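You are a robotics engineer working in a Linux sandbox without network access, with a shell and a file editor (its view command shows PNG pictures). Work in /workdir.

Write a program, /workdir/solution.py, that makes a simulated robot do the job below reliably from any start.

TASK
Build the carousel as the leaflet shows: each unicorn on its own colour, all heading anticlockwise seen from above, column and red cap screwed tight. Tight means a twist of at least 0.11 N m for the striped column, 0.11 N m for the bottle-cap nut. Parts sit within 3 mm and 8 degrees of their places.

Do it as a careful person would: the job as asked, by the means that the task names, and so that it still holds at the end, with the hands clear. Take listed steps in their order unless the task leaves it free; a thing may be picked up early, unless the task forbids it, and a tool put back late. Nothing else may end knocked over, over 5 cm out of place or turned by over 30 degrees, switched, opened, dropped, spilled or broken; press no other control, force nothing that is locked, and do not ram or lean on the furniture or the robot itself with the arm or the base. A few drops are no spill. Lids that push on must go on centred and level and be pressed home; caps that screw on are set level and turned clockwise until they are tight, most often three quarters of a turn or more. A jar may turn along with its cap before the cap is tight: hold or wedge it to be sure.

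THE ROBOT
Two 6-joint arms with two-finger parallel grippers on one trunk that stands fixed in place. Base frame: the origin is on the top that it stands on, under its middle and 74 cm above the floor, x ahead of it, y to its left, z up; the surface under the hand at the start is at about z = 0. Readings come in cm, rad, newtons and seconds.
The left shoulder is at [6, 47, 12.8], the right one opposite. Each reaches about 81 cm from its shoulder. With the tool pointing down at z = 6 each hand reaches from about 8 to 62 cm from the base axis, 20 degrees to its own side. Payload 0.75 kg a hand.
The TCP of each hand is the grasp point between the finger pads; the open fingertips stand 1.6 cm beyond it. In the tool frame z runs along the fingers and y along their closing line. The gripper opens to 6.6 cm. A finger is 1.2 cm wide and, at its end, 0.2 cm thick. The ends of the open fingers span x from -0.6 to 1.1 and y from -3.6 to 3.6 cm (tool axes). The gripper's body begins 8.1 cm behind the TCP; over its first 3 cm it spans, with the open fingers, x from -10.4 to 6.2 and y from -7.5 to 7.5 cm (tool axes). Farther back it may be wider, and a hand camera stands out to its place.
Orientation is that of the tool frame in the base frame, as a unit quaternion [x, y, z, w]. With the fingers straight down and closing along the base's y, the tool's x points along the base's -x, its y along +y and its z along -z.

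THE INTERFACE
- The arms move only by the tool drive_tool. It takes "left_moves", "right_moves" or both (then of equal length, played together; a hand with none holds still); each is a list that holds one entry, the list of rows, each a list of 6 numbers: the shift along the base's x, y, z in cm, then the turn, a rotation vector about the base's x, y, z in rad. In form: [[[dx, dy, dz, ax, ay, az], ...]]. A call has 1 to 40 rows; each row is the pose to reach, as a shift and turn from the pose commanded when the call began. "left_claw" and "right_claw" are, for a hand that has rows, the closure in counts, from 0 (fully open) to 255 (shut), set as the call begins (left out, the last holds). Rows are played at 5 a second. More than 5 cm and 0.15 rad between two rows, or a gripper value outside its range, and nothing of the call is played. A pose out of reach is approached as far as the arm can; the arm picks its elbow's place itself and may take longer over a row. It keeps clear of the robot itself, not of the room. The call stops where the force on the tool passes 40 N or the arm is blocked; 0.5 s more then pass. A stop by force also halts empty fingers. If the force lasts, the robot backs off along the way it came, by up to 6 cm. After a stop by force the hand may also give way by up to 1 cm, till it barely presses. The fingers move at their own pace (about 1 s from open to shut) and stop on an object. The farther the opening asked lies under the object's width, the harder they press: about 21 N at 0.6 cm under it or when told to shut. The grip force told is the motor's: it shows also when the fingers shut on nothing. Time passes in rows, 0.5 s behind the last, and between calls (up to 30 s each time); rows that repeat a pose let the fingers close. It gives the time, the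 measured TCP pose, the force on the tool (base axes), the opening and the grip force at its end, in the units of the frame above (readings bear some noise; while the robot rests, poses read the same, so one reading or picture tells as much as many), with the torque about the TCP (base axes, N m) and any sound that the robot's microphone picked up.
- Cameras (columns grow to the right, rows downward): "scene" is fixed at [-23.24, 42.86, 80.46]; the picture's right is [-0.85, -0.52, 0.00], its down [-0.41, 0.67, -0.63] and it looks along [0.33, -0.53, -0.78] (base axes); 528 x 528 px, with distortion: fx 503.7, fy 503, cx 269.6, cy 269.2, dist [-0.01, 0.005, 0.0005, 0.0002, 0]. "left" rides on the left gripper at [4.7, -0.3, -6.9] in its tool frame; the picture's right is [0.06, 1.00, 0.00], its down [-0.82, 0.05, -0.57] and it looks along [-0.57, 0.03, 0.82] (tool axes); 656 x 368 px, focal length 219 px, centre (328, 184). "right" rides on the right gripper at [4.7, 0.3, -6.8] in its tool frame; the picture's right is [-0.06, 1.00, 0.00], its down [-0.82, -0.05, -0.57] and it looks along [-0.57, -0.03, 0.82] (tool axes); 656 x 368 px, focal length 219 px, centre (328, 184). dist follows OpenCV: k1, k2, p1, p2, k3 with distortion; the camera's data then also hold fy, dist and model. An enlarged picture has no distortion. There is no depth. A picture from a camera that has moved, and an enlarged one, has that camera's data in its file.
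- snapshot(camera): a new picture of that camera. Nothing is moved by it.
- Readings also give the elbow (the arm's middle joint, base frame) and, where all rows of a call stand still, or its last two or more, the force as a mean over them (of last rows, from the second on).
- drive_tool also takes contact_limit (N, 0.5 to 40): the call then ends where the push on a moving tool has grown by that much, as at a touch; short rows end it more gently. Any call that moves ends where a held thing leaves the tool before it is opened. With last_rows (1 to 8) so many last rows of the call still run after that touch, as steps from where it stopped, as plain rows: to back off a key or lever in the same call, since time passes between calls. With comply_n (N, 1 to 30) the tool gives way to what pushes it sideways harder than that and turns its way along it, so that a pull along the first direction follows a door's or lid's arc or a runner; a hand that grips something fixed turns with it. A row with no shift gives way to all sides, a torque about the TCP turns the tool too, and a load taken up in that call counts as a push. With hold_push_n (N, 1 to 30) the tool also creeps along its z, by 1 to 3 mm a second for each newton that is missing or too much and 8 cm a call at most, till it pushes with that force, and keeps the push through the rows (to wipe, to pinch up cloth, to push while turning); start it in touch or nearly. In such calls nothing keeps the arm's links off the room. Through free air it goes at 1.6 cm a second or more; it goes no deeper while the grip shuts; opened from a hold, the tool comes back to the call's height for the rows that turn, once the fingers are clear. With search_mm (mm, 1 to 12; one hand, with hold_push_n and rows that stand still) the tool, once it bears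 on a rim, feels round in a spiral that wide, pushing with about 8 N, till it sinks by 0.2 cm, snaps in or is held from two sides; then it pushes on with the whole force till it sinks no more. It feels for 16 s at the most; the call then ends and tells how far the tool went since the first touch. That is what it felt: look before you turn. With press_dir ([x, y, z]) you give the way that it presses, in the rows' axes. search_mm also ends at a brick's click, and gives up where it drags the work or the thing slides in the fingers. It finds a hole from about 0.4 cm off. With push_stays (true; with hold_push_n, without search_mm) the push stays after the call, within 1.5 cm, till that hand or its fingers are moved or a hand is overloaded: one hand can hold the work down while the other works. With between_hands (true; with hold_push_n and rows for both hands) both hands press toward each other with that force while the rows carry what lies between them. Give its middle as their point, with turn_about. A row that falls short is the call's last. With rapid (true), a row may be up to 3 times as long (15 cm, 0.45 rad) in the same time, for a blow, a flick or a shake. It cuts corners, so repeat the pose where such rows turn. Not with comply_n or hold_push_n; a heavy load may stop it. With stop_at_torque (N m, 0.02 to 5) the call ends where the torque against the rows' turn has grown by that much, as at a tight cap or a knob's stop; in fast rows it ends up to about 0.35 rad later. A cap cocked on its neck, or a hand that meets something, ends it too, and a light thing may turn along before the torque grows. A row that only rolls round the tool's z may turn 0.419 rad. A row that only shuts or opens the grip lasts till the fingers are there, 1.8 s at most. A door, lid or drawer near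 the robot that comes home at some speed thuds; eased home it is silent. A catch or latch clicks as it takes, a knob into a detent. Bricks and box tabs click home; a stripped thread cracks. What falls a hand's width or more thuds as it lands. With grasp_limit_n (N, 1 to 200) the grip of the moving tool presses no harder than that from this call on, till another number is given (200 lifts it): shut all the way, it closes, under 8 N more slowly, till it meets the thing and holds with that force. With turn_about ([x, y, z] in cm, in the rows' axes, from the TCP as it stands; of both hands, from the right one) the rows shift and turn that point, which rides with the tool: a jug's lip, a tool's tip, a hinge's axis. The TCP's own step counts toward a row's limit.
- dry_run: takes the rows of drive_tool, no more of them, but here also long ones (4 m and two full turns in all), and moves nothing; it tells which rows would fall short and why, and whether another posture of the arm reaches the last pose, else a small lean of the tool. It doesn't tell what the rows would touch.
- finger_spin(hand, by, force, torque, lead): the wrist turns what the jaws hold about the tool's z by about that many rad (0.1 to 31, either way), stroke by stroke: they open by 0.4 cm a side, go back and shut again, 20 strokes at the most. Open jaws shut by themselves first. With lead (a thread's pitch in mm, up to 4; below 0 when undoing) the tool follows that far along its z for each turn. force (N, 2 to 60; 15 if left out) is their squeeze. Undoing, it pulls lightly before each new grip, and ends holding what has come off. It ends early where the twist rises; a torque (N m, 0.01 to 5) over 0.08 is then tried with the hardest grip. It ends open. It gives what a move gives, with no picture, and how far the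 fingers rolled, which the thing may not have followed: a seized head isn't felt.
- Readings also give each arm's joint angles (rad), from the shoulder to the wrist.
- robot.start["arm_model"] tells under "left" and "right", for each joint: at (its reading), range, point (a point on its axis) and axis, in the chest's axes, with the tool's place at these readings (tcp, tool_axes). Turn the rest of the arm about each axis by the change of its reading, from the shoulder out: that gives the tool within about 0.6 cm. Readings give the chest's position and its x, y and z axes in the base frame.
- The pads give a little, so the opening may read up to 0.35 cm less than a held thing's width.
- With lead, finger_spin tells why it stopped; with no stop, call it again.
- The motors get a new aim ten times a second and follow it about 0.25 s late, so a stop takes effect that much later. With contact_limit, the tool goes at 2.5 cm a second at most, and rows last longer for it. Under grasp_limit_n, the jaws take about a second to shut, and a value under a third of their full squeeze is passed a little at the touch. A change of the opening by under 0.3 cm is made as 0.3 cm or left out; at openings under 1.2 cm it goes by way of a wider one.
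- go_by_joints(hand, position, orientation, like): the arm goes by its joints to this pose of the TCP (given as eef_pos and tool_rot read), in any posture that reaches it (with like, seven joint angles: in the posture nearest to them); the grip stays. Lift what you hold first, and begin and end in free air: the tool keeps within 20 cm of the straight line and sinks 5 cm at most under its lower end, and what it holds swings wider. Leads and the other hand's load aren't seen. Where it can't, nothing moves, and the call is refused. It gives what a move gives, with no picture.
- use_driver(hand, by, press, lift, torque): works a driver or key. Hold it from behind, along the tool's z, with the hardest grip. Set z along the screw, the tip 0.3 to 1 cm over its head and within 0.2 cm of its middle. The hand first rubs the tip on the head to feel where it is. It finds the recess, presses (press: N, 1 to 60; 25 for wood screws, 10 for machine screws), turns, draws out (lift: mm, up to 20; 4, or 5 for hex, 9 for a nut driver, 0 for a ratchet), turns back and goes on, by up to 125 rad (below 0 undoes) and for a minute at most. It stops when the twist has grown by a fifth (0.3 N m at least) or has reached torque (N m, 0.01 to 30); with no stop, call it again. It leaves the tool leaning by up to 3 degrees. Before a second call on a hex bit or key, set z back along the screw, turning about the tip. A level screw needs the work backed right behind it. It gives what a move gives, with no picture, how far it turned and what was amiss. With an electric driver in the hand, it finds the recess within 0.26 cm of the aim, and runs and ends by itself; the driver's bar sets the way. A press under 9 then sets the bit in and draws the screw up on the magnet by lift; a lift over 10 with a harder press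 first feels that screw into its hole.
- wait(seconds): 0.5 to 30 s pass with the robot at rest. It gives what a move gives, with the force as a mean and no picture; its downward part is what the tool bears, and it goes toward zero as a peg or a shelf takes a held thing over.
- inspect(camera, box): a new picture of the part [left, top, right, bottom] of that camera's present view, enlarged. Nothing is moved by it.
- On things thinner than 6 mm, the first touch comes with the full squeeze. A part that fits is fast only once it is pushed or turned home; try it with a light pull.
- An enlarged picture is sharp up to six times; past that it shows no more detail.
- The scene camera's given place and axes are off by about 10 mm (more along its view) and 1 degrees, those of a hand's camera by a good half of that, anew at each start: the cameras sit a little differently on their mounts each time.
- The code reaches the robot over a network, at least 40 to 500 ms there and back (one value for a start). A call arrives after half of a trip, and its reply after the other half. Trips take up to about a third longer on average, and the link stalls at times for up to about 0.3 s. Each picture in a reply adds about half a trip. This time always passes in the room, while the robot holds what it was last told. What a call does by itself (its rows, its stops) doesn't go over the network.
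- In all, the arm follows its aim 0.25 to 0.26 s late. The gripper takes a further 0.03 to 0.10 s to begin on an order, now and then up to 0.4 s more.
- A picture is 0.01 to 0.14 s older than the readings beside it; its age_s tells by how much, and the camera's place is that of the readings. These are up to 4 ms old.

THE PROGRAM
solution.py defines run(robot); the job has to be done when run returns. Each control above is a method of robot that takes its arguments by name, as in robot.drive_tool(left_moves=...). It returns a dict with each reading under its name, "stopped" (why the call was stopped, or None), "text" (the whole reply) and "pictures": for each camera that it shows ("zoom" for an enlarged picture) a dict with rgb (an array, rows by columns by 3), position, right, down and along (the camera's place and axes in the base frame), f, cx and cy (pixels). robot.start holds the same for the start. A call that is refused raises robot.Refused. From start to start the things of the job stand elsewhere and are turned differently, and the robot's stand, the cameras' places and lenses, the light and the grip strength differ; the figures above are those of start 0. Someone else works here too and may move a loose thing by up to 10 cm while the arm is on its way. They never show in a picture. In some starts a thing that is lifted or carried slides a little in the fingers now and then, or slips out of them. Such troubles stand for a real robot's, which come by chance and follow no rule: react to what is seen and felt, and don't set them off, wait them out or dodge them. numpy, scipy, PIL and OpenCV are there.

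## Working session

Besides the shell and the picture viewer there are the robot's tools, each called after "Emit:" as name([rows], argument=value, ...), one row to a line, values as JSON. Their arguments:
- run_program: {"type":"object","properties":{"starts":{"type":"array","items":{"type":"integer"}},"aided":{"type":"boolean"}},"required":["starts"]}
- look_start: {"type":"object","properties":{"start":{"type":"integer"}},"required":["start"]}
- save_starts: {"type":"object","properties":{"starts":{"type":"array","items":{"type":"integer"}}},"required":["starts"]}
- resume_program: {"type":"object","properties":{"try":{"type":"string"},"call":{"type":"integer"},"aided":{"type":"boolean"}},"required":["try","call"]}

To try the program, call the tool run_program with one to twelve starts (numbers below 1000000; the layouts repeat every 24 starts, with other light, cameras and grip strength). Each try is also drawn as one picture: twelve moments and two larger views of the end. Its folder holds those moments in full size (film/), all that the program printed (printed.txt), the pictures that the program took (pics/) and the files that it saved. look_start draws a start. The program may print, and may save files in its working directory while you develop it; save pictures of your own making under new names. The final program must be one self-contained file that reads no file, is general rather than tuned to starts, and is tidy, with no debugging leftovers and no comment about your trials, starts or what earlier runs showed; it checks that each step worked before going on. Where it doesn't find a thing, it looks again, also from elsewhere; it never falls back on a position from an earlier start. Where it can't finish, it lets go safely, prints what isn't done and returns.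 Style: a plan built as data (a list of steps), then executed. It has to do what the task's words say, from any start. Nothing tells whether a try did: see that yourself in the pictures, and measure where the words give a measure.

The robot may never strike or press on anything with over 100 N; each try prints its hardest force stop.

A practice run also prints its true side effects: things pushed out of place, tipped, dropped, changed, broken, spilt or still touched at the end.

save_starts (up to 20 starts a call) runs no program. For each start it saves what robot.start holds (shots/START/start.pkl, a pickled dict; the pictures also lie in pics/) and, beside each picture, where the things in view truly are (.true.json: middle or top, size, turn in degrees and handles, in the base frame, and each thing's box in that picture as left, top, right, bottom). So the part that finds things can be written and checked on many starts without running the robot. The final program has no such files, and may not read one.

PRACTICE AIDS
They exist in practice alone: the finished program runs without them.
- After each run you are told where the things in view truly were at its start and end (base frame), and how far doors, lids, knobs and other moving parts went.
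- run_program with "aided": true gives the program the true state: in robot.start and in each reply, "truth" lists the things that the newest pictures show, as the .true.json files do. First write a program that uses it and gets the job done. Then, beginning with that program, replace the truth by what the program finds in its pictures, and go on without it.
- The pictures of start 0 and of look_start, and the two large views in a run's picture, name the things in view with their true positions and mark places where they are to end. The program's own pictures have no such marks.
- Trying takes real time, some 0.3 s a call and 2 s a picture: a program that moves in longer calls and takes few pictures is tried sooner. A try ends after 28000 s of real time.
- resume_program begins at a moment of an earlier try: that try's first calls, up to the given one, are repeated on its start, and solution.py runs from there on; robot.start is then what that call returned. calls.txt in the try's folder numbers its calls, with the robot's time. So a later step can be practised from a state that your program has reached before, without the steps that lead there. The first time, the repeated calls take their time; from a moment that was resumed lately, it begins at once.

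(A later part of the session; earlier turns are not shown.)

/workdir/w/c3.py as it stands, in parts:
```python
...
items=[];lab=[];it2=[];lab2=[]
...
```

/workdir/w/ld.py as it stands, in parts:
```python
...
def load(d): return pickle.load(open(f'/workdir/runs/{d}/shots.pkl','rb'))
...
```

```bash
cd /workdir/s; cat d_arm.py dev.py exp1.py; cat ../w/lb.py ../w/t1.py ../w/lay.py
```

```text
# ---------------------------------------------------------------- the arms

JOINTS = [0, 1, 3, 4, 5, 6]
OPEN = 6.6
TIP = 1.3  # the fingertips, beyond the grasp point


def finger_outline(opening):
    """The edges of both fingers that the hand's camera sees, in the tool frame."""
    edges = []
    for sign in (-1, 1):
        near, far, root, back, heel = (np.array([x, sign * (y + opening / 2), z]) for x, y, z in (
            (.99, -.005, 1.31), (.031, -.018, 1.294), (-1.549, .426, -3), (.989, .193, 1.31), (1.557, 1.432, -1.5)))
        edges += [line(.9 * near + .1 * far, .1 * near + .9 * far, 14, (0, -sign, 0), 'black', darker=1),
                  line(.97 * far + .03 * root, root, 40, (0, -sign, 0), 'black', darker=1),
                  line(.97 * back + .03 * heel, heel, 40, (1, 0, 0), 'black', darker=1)]
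    return edges


def frustum(front, back, n):
    """Points that fill the body between two rectangles, each given as x, x, y, y, z."""
    layers = np.linspace(front, back, n[2])
    return np.array([(x, y, z) for x0, x1, y0, y1, z in layers
                     for x in np.linspace(x0, x1, n[0]) for y in np.linspace(y0, y1, n[1])])


@lru_cache(maxsize=64)
def hand_pieces(opening):
    """The hand as convex pieces, each filled with points: two fingers, the rail, two cameras and the wrist."""
    half = opening / 2
    finger = np.r_[frustum((0, 1, half, half + .2, TIP), (-2.7, 2.8, half, half + 3.2, -6), (3, 2, 8)),
                   frustum((-2.7, 2.8, half, half + 3.2, -7), (-2.7, 2.8, half, half + 3.2, -8), (3, 2, 2))]
    return [finger, finger * [1, -1, 1],
            frustum((-2.7, 2.7, -7.5, 7.5, -8.1), (-3.5, 3.5, -7.5, 7.5, -12), (4, 11, 3)),
            frustum((3.2, 6.2, -1.8, 1.8, -7), (3.2, 6.2, -1.8, 1.8, -11), (3, 3, 3)),
            frustum((-10.4, -3.5, -2.5, 2.5, -9.5), (-10.4, -3.5, -2.5, 2.5, -15), (5, 3, 4)),
            frustum((-3.5, 3.5, -3.5, 3.5, -13), (-3.5, 3.5, -3.5, 3.5, -23), (3, 3, 5))]


def hand_points(opening):
    return np.concatenate(hand_pieces(round(opening, 1)))


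class Arm:
    """One arm with its camera. Its poses are the true ones, as far as the flaws of its joints are known."""

    def __init__(self, robot, readings, side):
        self.robot, self.readings, self.side = robot, readings, side
        model = robot.start['arm_model'][side]
        chest = pose(readings['chest position'], np.transpose(readings['chest axes']))
        self.zero, self.limits = np.array(model['at'])[JOINTS], np.array(model['range'])[JOINTS]
        self.limits[3:5] = [-1.9, 1.9], [.3, self.limits[4, 1]]
        self.pivots = moved(chest, model['point'])[JOINTS]
        self.axes = unit(np.array(model['axis'])[JOINTS] @ chest[:3, :3].T)
        self.home = chest @ pose(model['tcp'], Rotation.from_matrix(np.transpose(model['tool_axes'])).as_matrix())
        self.shoulder = self.pivots[1]
        self.flaws = np.zeros(12)  # each joint's offset, then its sag under load
        self.lens = None  # a snapshot, with its camera's pose in the tool frame

    def reading(self, name):
        return np.array(self.readings[f'{self.side}_{name}'])

    def call(self, control, **arguments):
        reply = getattr(self.robot, control)(**arguments)
        self.readings.update({key: value for key, value in reply.items() if key != 'pictures'})
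        return reply

    def chain(self, q):
        """The tool's pose and Jacobian of a flawless arm."""
        T, pivots, axes = np.eye(4), np.zeros((6, 3)), np.zeros((6, 3))
        for i in range(6):
            pivots[i], axes[i] = moved(T, self.pivots[i]), T[:3, :3] @ self.axes[i]
            R = cv2.Rodrigues(axes[i] * (q[i] - self.zero[i]))[0]
            T = pose(pivots[i] - R @ pivots[i], R) @ T
        T = T @ self.home
        return T, np.r_[np.cross(axes, T[:3, 3] - pivots).T, axes.T]

    def bend(self, q):
        """By how much the joints stand off their readings."""
        T, J = self.chain(q)
        load = J.T @ np.r_[-UP, np.cross(T[:3, :3] @ [-1, 0, -12], -UP)] / 40
        return self.flaws[:6] + self.flaws[6:] * load

    def tool_at(self, q):
        return self.chain(q + self.bend(q))[0]

    @property
    def q(self):
        q = self.reading('joint angles')[JOINTS]
        T, J = self.chain(q)
        return q + np.linalg.lstsq(J[:3], self.reading('eef_pos') - T[:3, 3], rcond=.05)[0]

    @property
    def tool(self):
        return self.tool_at(self.q)

    @property
    def opening(self):
        return float(self.reading('opening'))

    def solve(self, T, near=None):
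        """The joint readings that put the tool at T, or None if it is out of reach."""
        wrist = moved(T, [0, 0, -norm(self.home[:3, 3] - self.pivots[4])]) - self.shoulder
        if norm(wrist) > norm(self.pivots[2] - self.shoulder) + norm(self.pivots[4] - self.pivots[2]) - .4:
            return None
        if near is None:
            was = self.pivots[4] - self.shoulder
            swing = wrap(np.arctan2(wrist[1], wrist[0]) - np.arctan2(was[1], was[0])) * self.axes[0, 2]
            q = np.array([self.zero[0] + swing, norm(wrist) / 30 - 1.5, 3.6 - norm(wrist) / 22, 0, 1.5, 0])
            q[5] = rotvec(inv(self.chain(q)[0]) @ T)[2] * np.sign(self.axes[5] @ self.home[:3, 2])
        else:
            q = near + self.bend(near)
        weights = np.repeat([1, 20], 3)
        for _ in range(40):
            there, J = self.chain(q)
            miss, J = gap_to(there, T) * weights, J * weights[:, None]
            if norm(miss) < .003:
                q = q - self.bend(q - self.bend(q))
                q = wrap(q) if near is None else q
                return q if (q > self.limits[:, 0] + .03).all() and (q < self.limits[:, 1] - .03).all() else None
            step = np.linalg.solve(J.T @ J + .3 * np.eye(6), J.T @ miss)
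            q += step * min(1, .4 / np.abs(step).max())
        return None

    def straight(self, q, T, pace=1.):
        """Joint readings along the straight way from q to T, or None."""
        start, path = self.tool_at(q), []
        gap = gap_to(start, T)
        n = int(max(norm(gap[:3]) / pace, norm(gap[3:]) / .12)) + 1
        for i in range(n):
            q = self.solve(between(start, T, (i + 1) / n), q)
            if q is None:
                return None
            path.append(q)
        return path

    def swing(self, a, b):
        """Joint readings along the way by the joints from a to b."""
        poses = [self.chain(q)[0] for q in np.linspace(a, b, 9)]
        gaps = np.array([gap_to(A, B) for A, B in zip(poses, poses[1:])])
        n = int(8 * max(norm(gaps[:, :3]).max() / 3.5, norm(gaps[:, 3:]).max() / .14)) + 1
        return list(np.linspace(a, b, n + 1)[1:])

    def play(self, path, opening=None, **options):
        """Moves along a list of joint readings. Gives the reply of the last call."""
        start = self.chain(self.q)[0]
        if opening is not None:
            options[f'{self.side}_claw'] = int(round(255 * (1 - min(opening, OPEN) / OPEN)))
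        for first in range(0, len(path), 20):
            poses = [self.chain(q)[0] for q in path[first:first + 20]]
            rows = [gap_to(start, T).tolist() for T in poses]
            reply, start = self.call('drive_tool', **{f'{self.side}_moves': [rows]}, **options), poses[-1]
            if reply['stopped']:
                break
        return reply

    def slide(self, T, pace=1., **options):
        path = self.straight(self.q, T, pace)
        if path is None:
            raise Trouble(f'the {self.side} hand cannot reach that far')
        return self.play(path, **options)

    def set_opening(self, opening, **options):
        self.play([self.q] * (6 if abs(opening - self.opening) > 2.5 else 4), opening, **options)

    def settle(self, T, onward=-UP):
        """Comes to T with the play of each joint taken up for the move that is to follow."""
        q = self.solve(T, self.q)
        if q is None:
            raise Trouble(f'the {self.side} hand cannot reach that far')
        rates = np.linalg.solve(self.chain(q)[1], np.r_[onward, 0, 0, 0])
        back = q - np.where(rates > -.001, 1, -1) * np.array([.008, .026, .016, .012, .018, .012])
        return self.play(self.swing(self.q, back) + [back, .6 * back + .4 * q, .25 * back + .75 * q, q, q])

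    def picture(self, box=None):
        """A picture whose camera pose is given in the tool frame, as mounted by design."""
        if box is None:
            view = View(self.call('snapshot', camera=self.side)['pictures'][self.side])
        else:
            view = View(self.call('inspect', camera=self.side, box=[int(round(b)) for b in box])['pictures']['zoom'])
        return view.moved(inv(self.chain(self.q)[0]))

    def find_mount(self):
        """Works out from the fingers' outlines how the camera really sits on the hand."""
        self.set_opening(OPEN)
        self.lens = self.picture()
        middle = self.lens.project([0, 0, 0])
        shots = [(self.lens, self.opening)]
        for opening in (4.5, 2.5):
            self.set_opening(opening)
            shots.append((self.picture(np.r_[middle - [131, 74], middle + [131, 74]]), self.opening))
        fits = [Fit([self.lens], lambda eye: finger_outline(shots[0][1]), pose((x, y, 0)), (.5, .01))
                for x in (-.7, 0, .7) for y in (-.7, 0, .7)]
        best = max(fits, key=lambda fit: fit.support)
        x = np.r_[best.T[:3, 3], rotvec(best.T)]
        for reach in (4, 2):
            finds = [find_edges(view, finger_outline(opening), pose(x[:3], x[3:]), reach)[0] for view, opening in shots]

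            def misses(x):
                return np.concatenate([x / np.repeat([.45, .01], 3)] + [
                    ((uv - view.project(moved(pose(x[:3], x[3:]), X))) * normal).sum(1) / .4
                    for (view, _), (X, uv, normal, _) in zip(shots, finds)])
            x = least_squares(misses, x, loss='soft_l1').x
        self.lens = self.lens.moved(inv(pose(x[:3], x[3:])))
        return best.share

    def look(self, at=None):
        """A view in the base frame with the fingers masked, enlarged to the points given."""
        tool, box = self.tool, None
        if at is not None:
            size = np.array(self.lens.covered.shape[::-1])
            uv = self.lens.project(moved(inv(tool), at)).clip(0, size)
            span = np.maximum(uv.max(0) - uv.min(0), size / 5)
            span = size * (span / size).max()
            corner = ((uv.max(0) + uv.min(0) - span) / 2).clip(0, size - span)
            box = np.r_[corner, corner + span] if span[0] < .9 * size[0] else None
        view = self.picture(box)
        view.T = self.lens.T
        for sign in (-1, 1):
            corners = np.array([(.99, 0, 1.31), (.03, 0, 1.29), (-2.7, .75, -6.1), (-2.7, 20, -6.1), (1.8, 40, -2.6),
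                                (1.8, 1.9, -2.6), (.99, .19, 1.31)])
            uv = np.round(view.project((corners + [0, self.opening / 2, 0]) * [1, sign, 1])).astype(np.int32)
            cv2.fillPoly(view.covered, [uv], 1)
            cv2.polylines(view.covered, [uv], True, 1, 5)
        view.arm, view.q = self, self.q
        return view.moved(tool)


# ================================================================ development only
import pickle, time, traceback
SHOTS = []
_look = Arm.look
def _look2(self, at=None, tag=None):
    v = _look(self, at)
    SHOTS.append(dict(rgb=v.image.astype(np.uint8), f=v.focal, c=v.centre, T=v.T, lens=self.lens.T, q=v.q, side=self.side, opening=self.opening,
                      covered=np.packbits(v.covered), tag=tag or TAG[0], truth=self.readings.get('truth'), time=self.readings['time']))
    v.n = len(SHOTS) - 1
    return v
Arm.look = _look2
TAG = ['']
def save(robot, **more):
    pickle.dump(dict(shots=SHOTS, start={k: v for k, v in robot.start.items() if k != 'pictures'}, **more), open('shots.pkl', 'wb'))
def r2(x, n=2):
    return np.round(np.asarray(x, float), n).tolist()
def show(T):
    return f'{r2(T[:3,3])} yaw {yaw_of(T):.1f} tilt {r2(np.degrees(T[:2,2]),1)}'
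def showgap(g):
    return f'{r2(g[:3])} {r2(np.degrees(g[3:]),1)}'
def run(robot):
    rd = dict(robot.start)
    L, R = Arm(robot, rd, 'left'), Arm(robot, rd, 'right')
    T = {x['name']: x for x in robot.start['truth']}
    P = lambda n: np.array([x for k, x in T.items() if n in k][0]['centre'])
    def go(a, T, it=1):
        q = a.solve(T)
        if q is None:
            print('unreachable', show(T)); return False
        for i in range(it):
            r = a.play(a.swing(a.q, q))
        print(a.side, 'err', showgap(gap_to(T, a.tool)), r['stopped'], r['time'])
        if norm(gap_to(T, a.tool)[:3]) > 2: print(r['text'][:400])
        return True
    def cam(a, point, yaw, elev, dist):
        """camera at distance from the point, looking toward yaw, from elev degrees above"""
        H = hand_pose((0, 0, 0), yaw, 90 - elev - 20)
        eye = np.array(point) - dist * (bearing(yaw) * np.cos(np.radians(elev)) - UP * np.sin(np.radians(elev)))
        return shifted(H, eye - moved(H, a.lens.T[:3, 3]))
    box = lambda p, r: np.array(p) + r * np.r_[np.eye(3), -np.eye(3)]
    try:
        for a, s in ((L, 1), (R, -1)):
            a.slide(shifted(a.tool, [-4, 0, 4]), 3)
            go(a, hand_pose((14, s * 18, 26), -s * 90 * 1, -10))
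            print('mount', a.find_mount(), r2(a.lens.T[:3, 3]))
            a.set_opening(0)
            a.look(None, 'survey')
            a.look(box([12, s * 24, 2], 15), 'survey')
        r = robot.inspect(camera='left', box=[200, 50, 400, 250]); print(r['pictures']['zoom']['rgb'].shape, r['pictures']['zoom']['f'])
        r = robot.dry_run(left_moves=[[[0, 0, -10, 0, 0, 0], [-10, 22, -20, 0, 0, 0], [60, 0, 0, 0, 0, 0]]]); print({k: v for k, v in r.items() if k != 'truth'})
        # right: deck
        d = P('deck')
        for yaw, elev, dist in ((90, 80, 16), (150, 55, 16)):
            go(R, cam(R, d, yaw, elev, dist)); R.look(box(d, 8), 'deck'); R.look(box(d + [0, 0, .5] - 5.4 * bearing(yaw), 1.5), 'deck'); R.look(box(d + [0, 0, 1], 2), 'deck')
        go(R, hand_pose((22, -30, 24), 90))
        for name, views in (('spacer', ((-90, 75, 16), (-130, 50, 16))), ('nut', ((-60, 75, 15), (-30, 45, 16))), ('column', ((-60, 65, 24), (-50, 35, 22)))):
            p = P(name)
            for yaw, elev, dist in views:
                go(L, hand_pose(L.tool[:3, 3] * [1, 1, 0] + [0, 0, 22], -60))
                if go(L, cam(L, p, yaw, elev, dist)): L.look(box(p, 8.5 if name == 'column' else 3.5), name)
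        go(L, hand_pose(L.tool[:3, 3] * [1, 1, 0] + [0, 0, 24], -60))
        p = P('yellow')
        for yaw, elev, dist in ((0, 25, 17), (-10, 50, 16), (-60, 60, 16), (-92, 50, 16)):
            if go(L, cam(L, p, yaw, elev, dist)): L.look(box(p, 5.5), 'unicorn')
        go(L, hand_pose((14, 20, 24), -90))
        # repeatability of settling
        b = P('base')
        rng = np.random.default_rng(0)
        for H in (hand_pose(b + [0, 0, 9], -60), hand_pose(b + [-5, 0, 9], -90, 30)):
            go(L, H)
            for k in range(5):
                G = shifted(H, rng.normal(size=3) * .15)
                r = L.settle(G); print('settle', showgap(gap_to(G, L.tool)), r['time'])
            for k in range(2):
                for z in (.7, 1.4, 2.1):
                    L.slide(raised(G, -z), .35); print('  down', showgap(gap_to(raised(G, -z), L.tool)))
                L.slide(G); L.settle(G); L.settle(G); print('settle', showgap(gap_to(G, L.tool)))
            L.slide(raised(G, 6), 3)
    except Exception:
        traceback.print_exc()
    save(robot)
import os,sys,pickle,glob
os.chdir('/workdir/w')
for f in sorted(glob.glob('/workdir/s/[a-z]_*.py')): exec(compile(open(f).read(),f,'exec'))
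from ld import load,sheet
def r2(x,n=2): return np.round(np.asarray(x,float),n).tolist()
def show(T): return f'{r2(T[:3,3])} yaw {yaw_of(T):.1f} tilt {r2(np.degrees(T[:2,2]),1)}'
def view_of(s):
    if 'position' in s: return View(s)
    v=View.__new__(View); v.image=s['rgb'].astype(np.float32); v.focal=s['f']; v.centre=s['c']; v.T=s['T']; v.maps={}
    v.covered=np.unpackbits(s['covered'])[:v.image[...,0].size].reshape(v.image.shape[:2]); v.q=s.get('q'); return v
def truth(L,name):
    if isinstance(L,dict): L=L['start']['truth']
    return [x for x in L if name in x['name']][0]
def draw(view,outline,T,k=1,mask=False,reach=3):
    im=view.image.copy()
    if mask: im[view.covered>0]=im[view.covered>0]*.6+[0,0,80]
    im=cv2.resize(im.clip(0,255).astype(np.uint8),None,fx=k,fy=k,interpolation=cv2.INTER_CUBIC)
    if outline is None: return im
    E=outline(view.eye(T))
    dot=lambda u,c,r:cv2.circle(im,tuple(np.round(((u+.5)*k-.5)*16).astype(int)),r,c,-1,cv2.LINE_AA,4)
    for e in E:
        for u in view.project(moved(T,e.X[e.shown])):
            if np.abs(u).max()<5000: dot(u,(255,0,0),14)
    for u in find_edges(view,E,T,reach)[0][1]: dot(u,(0,255,0),10)
    return im
exec(open('lb.py').read())
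import time
D=load(sys.argv[1]);S=D['shots']
jobs=[(Deck(),'deck',(4,7)),(Spacer(),'spacer',(10,11)),(Cap(),'nut',(12,13)),(Column(),'column',(14,15)),(Unicorn('yellow'),'yellow',(16,17,18,19)),(Canopy(),'striped canopy',(2,))]
ims=[];lab=[]
for part,name,idx in jobs:
    tr=truth(D,name); c=np.array(tr['centre']); c[2]=tr['foot_top_z'][0]
    for i in idx:
        v=view_of(S[i]); 
        if S[i]['opening']<1:
            pass
        t=time.time(); C=candidates([v],part,c-[5,5,0],c+[5,5,0]); t1=time.time()-t
        if not C: print(name,i,'none'); continue
        t=time.time()
        F=[Fit([v],part.outline,c_[1]@yawed(y),(1,(.15,.15,.3)),.8) for c_ in C for y in ((0,180) if 'uni' in part.name else (0,))]
        f=max(F,key=lambda f:f.support)
        print(name,i,r2([c[0] for c in C]),show(C[0][1]),'->',show(f.T),'share %.2f sup %.0f'%(f.share,f.support),r2(f.spread),'%.2f %.2f'%(t1,time.time()-t),c,tr['yaw'],tr['tilt'])
        ims.append(draw(v,part.outline,f.T));lab.append(i)
sheet(ims,'a.png',3,1,lab)
import json,glob,numpy as np
def layout(k):
    T={}
    for f in glob.glob(f'/workdir/shots/{k}/pics/*.true.json'):
        for x in json.load(open(f))['things']: T[x['name']]=x
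    return T
if __name__=='__main__':
  for k in range(24):
    T=layout(k); g=lambda n:np.array(T[n]['centre'][:2]) if n in T else np.array([np.nan]*2)
    b=g('carousel base'); L=np.array([6,47]);R=np.array([6,-47])
    lf=T.get('carousel leaflet'); a=np.radians(lf['yaw']); u=np.array([np.cos(a),np.sin(a)]); v=np.array([-u[1],u[0]])
    cs=[g('carousel leaflet')+su*21*u+sv*9.65*v for su in (-1,1) for sv in (-1,1)]
    cs=sorted(cs,key=lambda c:abs(c[0]))[:2]
    sp=g('wooden spacer'); others={n:np.linalg.norm(g(n)-sp) for n in T if ('unicorn' in n or 'column' in n or 'nut' in n)}
    n=min(others,key=others.get)
    print(k,'base',b,'dL %.1f dR %.1f'%(np.linalg.norm(b-L),np.linalg.norm(b-R)),'leaf',np.round(cs,0).tolist(),'sp',sp,n.split()[0],round(others[n],1),'nut',g('bottle-cap nut'))
```

View /workdir/start0/pics/000_scene.png

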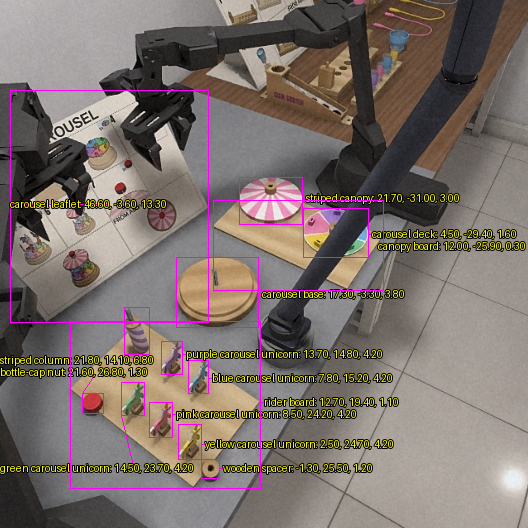

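```bash
cd /workdir; ls; ls runs w; cat start0/pics/000_scene.true.json 2>/dev/null | head -c 200; python3 -c "
import json
d=json.load(open('shots/0/pics/000_scene.true.json'))
for k,v in d.items():
    if k!='things': print(k,v)
for t in d['things']: print(t)
"; cat w/c4.py; cat w/ld.py
```

```text
old
pics
runs
s
shots
solution.py
start0
w
runs:
003_start23
004_start1
005_start1
006_start1
007_start1
007_start4
008_start1
008_start13
009_start1
010_start1

w:
a.png
b.png
c1.py
c2.py
c3.py
c4.py
cal.py
lay.py
lb.py
ld.py
lib0.py
m0.png
m1.png
m2.png
m3.png
mont.py
shapes.py
t.py
t1.py
vis.py
time_s 0.0
{'name': 'carousel base', 'centre': [17.3, -3.3, 3.8], 'size': [16.0, 16.0, 7.6], 'yaw': 42.0, 'tilt': 0, 'foot_top_z': [0.0, 7.6], 'box': [176, 257, 258, 327]}
{'name': 'wooden spacer', 'centre': [-1.3, 25.5, 1.2], 'size': [2.6, 2.6, 1.4], 'yaw': 87.0, 'tilt': 24, 'foot_top_z': [0.0, 2.3], 'box': [201, 459, 219, 478]}
{'name': 'carousel deck', 'centre': [4.5, -29.4, 1.6], 'size': [13.8, 13.9, 2.0], 'yaw': 94.0, 'tilt': 0, 'foot_top_z': [0.6, 2.6], 'box': [303, 208, 368, 257]}
{'name': 'pink carousel unicorn', 'centre': [8.5, 24.2, 4.2], 'size': [4.8, 0.4, 7.1], 'yaw': -95.0, 'tilt': 1, 'foot_top_z': [0.6, 7.7], 'box': [149, 402, 172, 437]}
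{'name': 'yellow carousel unicorn', 'centre': [2.5, 24.7, 4.2], 'size': [4.8, 0.4, 7.1], 'yaw': -95.0, 'tilt': 1, 'foot_top_z': [0.6, 7.7], 'box': [178, 424, 201, 459]}
{'name': 'green carousel unicorn', 'centre': [14.5, 23.7, 4.2], 'size': [4.8, 0.4, 7.1], 'yaw': -95.0, 'tilt': 1, 'foot_top_z': [0.6, 7.7], 'box': [121, 382, 144, 415]}
{'name': 'blue carousel unicorn', 'centre': [7.8, 15.2, 4.2], 'size': [4.8, 0.4, 7.1], 'yaw': -95.0, 'tilt': 1, 'foot_top_z': [0.6, 7.7], 'box': [188, 360, 208, 393]}
{'name': 'purple carousel unicorn', 'centre': [13.7, 14.8, 4.2], 'size': [4.8, 0.4, 7.1], 'yaw': -95.0, 'tilt': 1, 'foot_top_z': [0.6, 7.7], 'box': [161, 341, 182, 374]}
{'name': 'striped canopy', 'centre': [21.7, -31.0, 3.0], 'size': [14.4, 14.4, 4.8], 'yaw': -88.0, 'tilt': 0, 'foot_top_z': [0.6, 5.4], 'box': [239, 177, 302, 224]}
{'name': 'striped column', 'centre': [21.8, 14.1, 6.8], 'size': [2.5, 2.5, 12.4], 'yaw': 85.0, 'tilt': 0, 'foot_top_z': [0.6, 13.0], 'box': [124, 307, 149, 354]}
{'name': 'bottle-cap nut', 'centre': [21.6, 26.8, 1.3], 'size': [3.0, 3.0, 1.4], 'yaw': 143.0, 'tilt': 0, 'foot_top_z': [0.6, 2.1], 'box': [82, 393, 103, 413]}
{'name': 'carousel leaflet', 'centre': [46.6, -3.6, 13.3], 'size': [42.0, 19.3, 26.5], 'yaw': -101.0, 'tilt': 0, 'foot_top_z': [0.0, 26.5], 'box': [10, 90, 208, 322]}
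{'name': 'canopy board', 'centre': [12.0, -25.9, 0.3], 'size': [17.0, 33.0, 0.6], 'yaw': -91.0, 'tilt': 0, 'foot_top_z': [0.0, 0.6], 'box': [213, 200, 383, 290]}
{'name': 'rider board', 'centre': [12.7, 19.4, 1.1], 'size': [17.0, 28.0, 2.1], 'yaw': -95.0, 'tilt': 0, 'foot_top_z': [0.0, 2.1], 'box': [70, 321, 260, 488]}
from cal import *
from lib0 import angles,Kin
from scipy.optimize import least_squares
import shapes
exec(open('c3.py').read().split('items=[]')[0])
DECK.update(t=.46,ro=6.694,gap=.037,rh=1.385,rb=5.37,zb=1.62,bl=.786,bw=.5,sl=.468,sw=.2,rhole=.44,zhole=1.89)
for d in ('007_start1','007_start4'):
    D=load(d);S=D['shots']
    for h in ('left','right'):
        M=mount_of([s for s in S if s['cam']==h and s['tag']=='claw']); K=Kin(D['start']['arm_model'][h],np.array(D['start']['chest position']))
        obs=[]
        tb=np.array(truth(D,'carousel base')['centre'])*[1,1,0]; tr=truth(D,'carousel deck'); td=np.array(tr['centre'])-[0,0,1]
        for i in ([0,1,2,3,4,11,13,15,17,19] if h=='left' else [22,24,26,32,34,36,38,40]):
            vs=[mounted(S[i],M)]+([mounted(S[i+1],M)] if i>10 else [])
            shape,t,R=(base_shape,tb,np.eye(3)) if i<30 else (deck_shape,td,rz(tr['yaw']-90))
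            rng=np.random.default_rng(0); best=None
            for k in range(30):
                r=fit(vs[:1],shape,R,t+rng.normal(size=3)*[1.2,1.2,.7],(2,.08),(12,8,4,2))
                r['sc']=r['found'][0][1][3].sum()*r['share'] if r['found'] else 0
                if best is None or r['sc']>best['sc']: best=r
                if r['share']>.9: break
            r=fit(vs,shape,best['R'],best['t'],(2,.2),(6,4,3,2))
            if r['share']>.8: obs.append((i,S[i]['q'],S[i]['pose'],r,t,R))
        def torques(q):
            tcp,R,J=K.fk(q); X=J[3:].T; 
            # point masses: tool and wrist
            g=np.array([0,0,-1.]); com=tcp-R[:,2]*12-R[:,0]*1.0
            return np.array([J[:3,i]@g+np.cross(X[i],com-tcp)@g for i in range(6)])/40
        def res(x,mode,show=False):
            out=[]
            for i,q,(p,R),r,t,Rt in obs:
                dq=x[:6].copy()
                if mode>0: dq+=x[6:12]*torques(q)
                p0,R0,_=K.fk(q); p1,R1,_=K.fk(q+dq); E=R1@R0.T
                tt=E@(r['t']-p0)+p1+x[12:15]*(mode>1); RR=E@r['R']
                e=np.r_[(tt-t)/.1,np.degrees(RR[:2,2])/.3]
                out.append(e)
                if show: print('  ',i,np.round(tt-t,2),np.degrees(RR[:2,2]).round(2),'' if i<30 else np.degrees(Rot.from_matrix(RR@Rt.T).as_rotvec()[2]).round(1))
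            return np.concatenate(out+[x[:12]/.03,x[12:]/.5])
        for mode in (0,1):
            x=least_squares(res,np.zeros(15),args=(mode,)).x
            print(d,h,mode,np.degrees(x[:12]).round(2),x[12:].round(2)); res(x,mode,mode==1); print('  rms',np.sqrt(np.mean(res(x,mode)[:-15]**2)).round(2))
import pickle, numpy as np, cv2
from PIL import Image, ImageDraw
def load(d): return pickle.load(open(f'/workdir/runs/{d}/shots.pkl','rb'))
def sheet(ims,out,cols=3,scale=1.0,labels=None):
    ims=[Image.fromarray(np.asarray(a).astype(np.uint8)) for a in ims]
    ims=[a.resize((int(a.width*scale),int(a.height*scale)),Image.LANCZOS) if scale!=1 else a for a in ims]
    W=max(a.width for a in ims);H=max(a.height for a in ims)
    im=Image.new('RGB',(W*cols,H*((len(ims)+cols-1)//cols)))
    for i,a in enumerate(ims):
        ImageDraw.Draw(a).text((5,5),str(labels[i] if labels is not None else i),fill=(255,0,0))
        im.paste(a,(W*(i%cols),H*(i//cols)))
    im.save(out)
```

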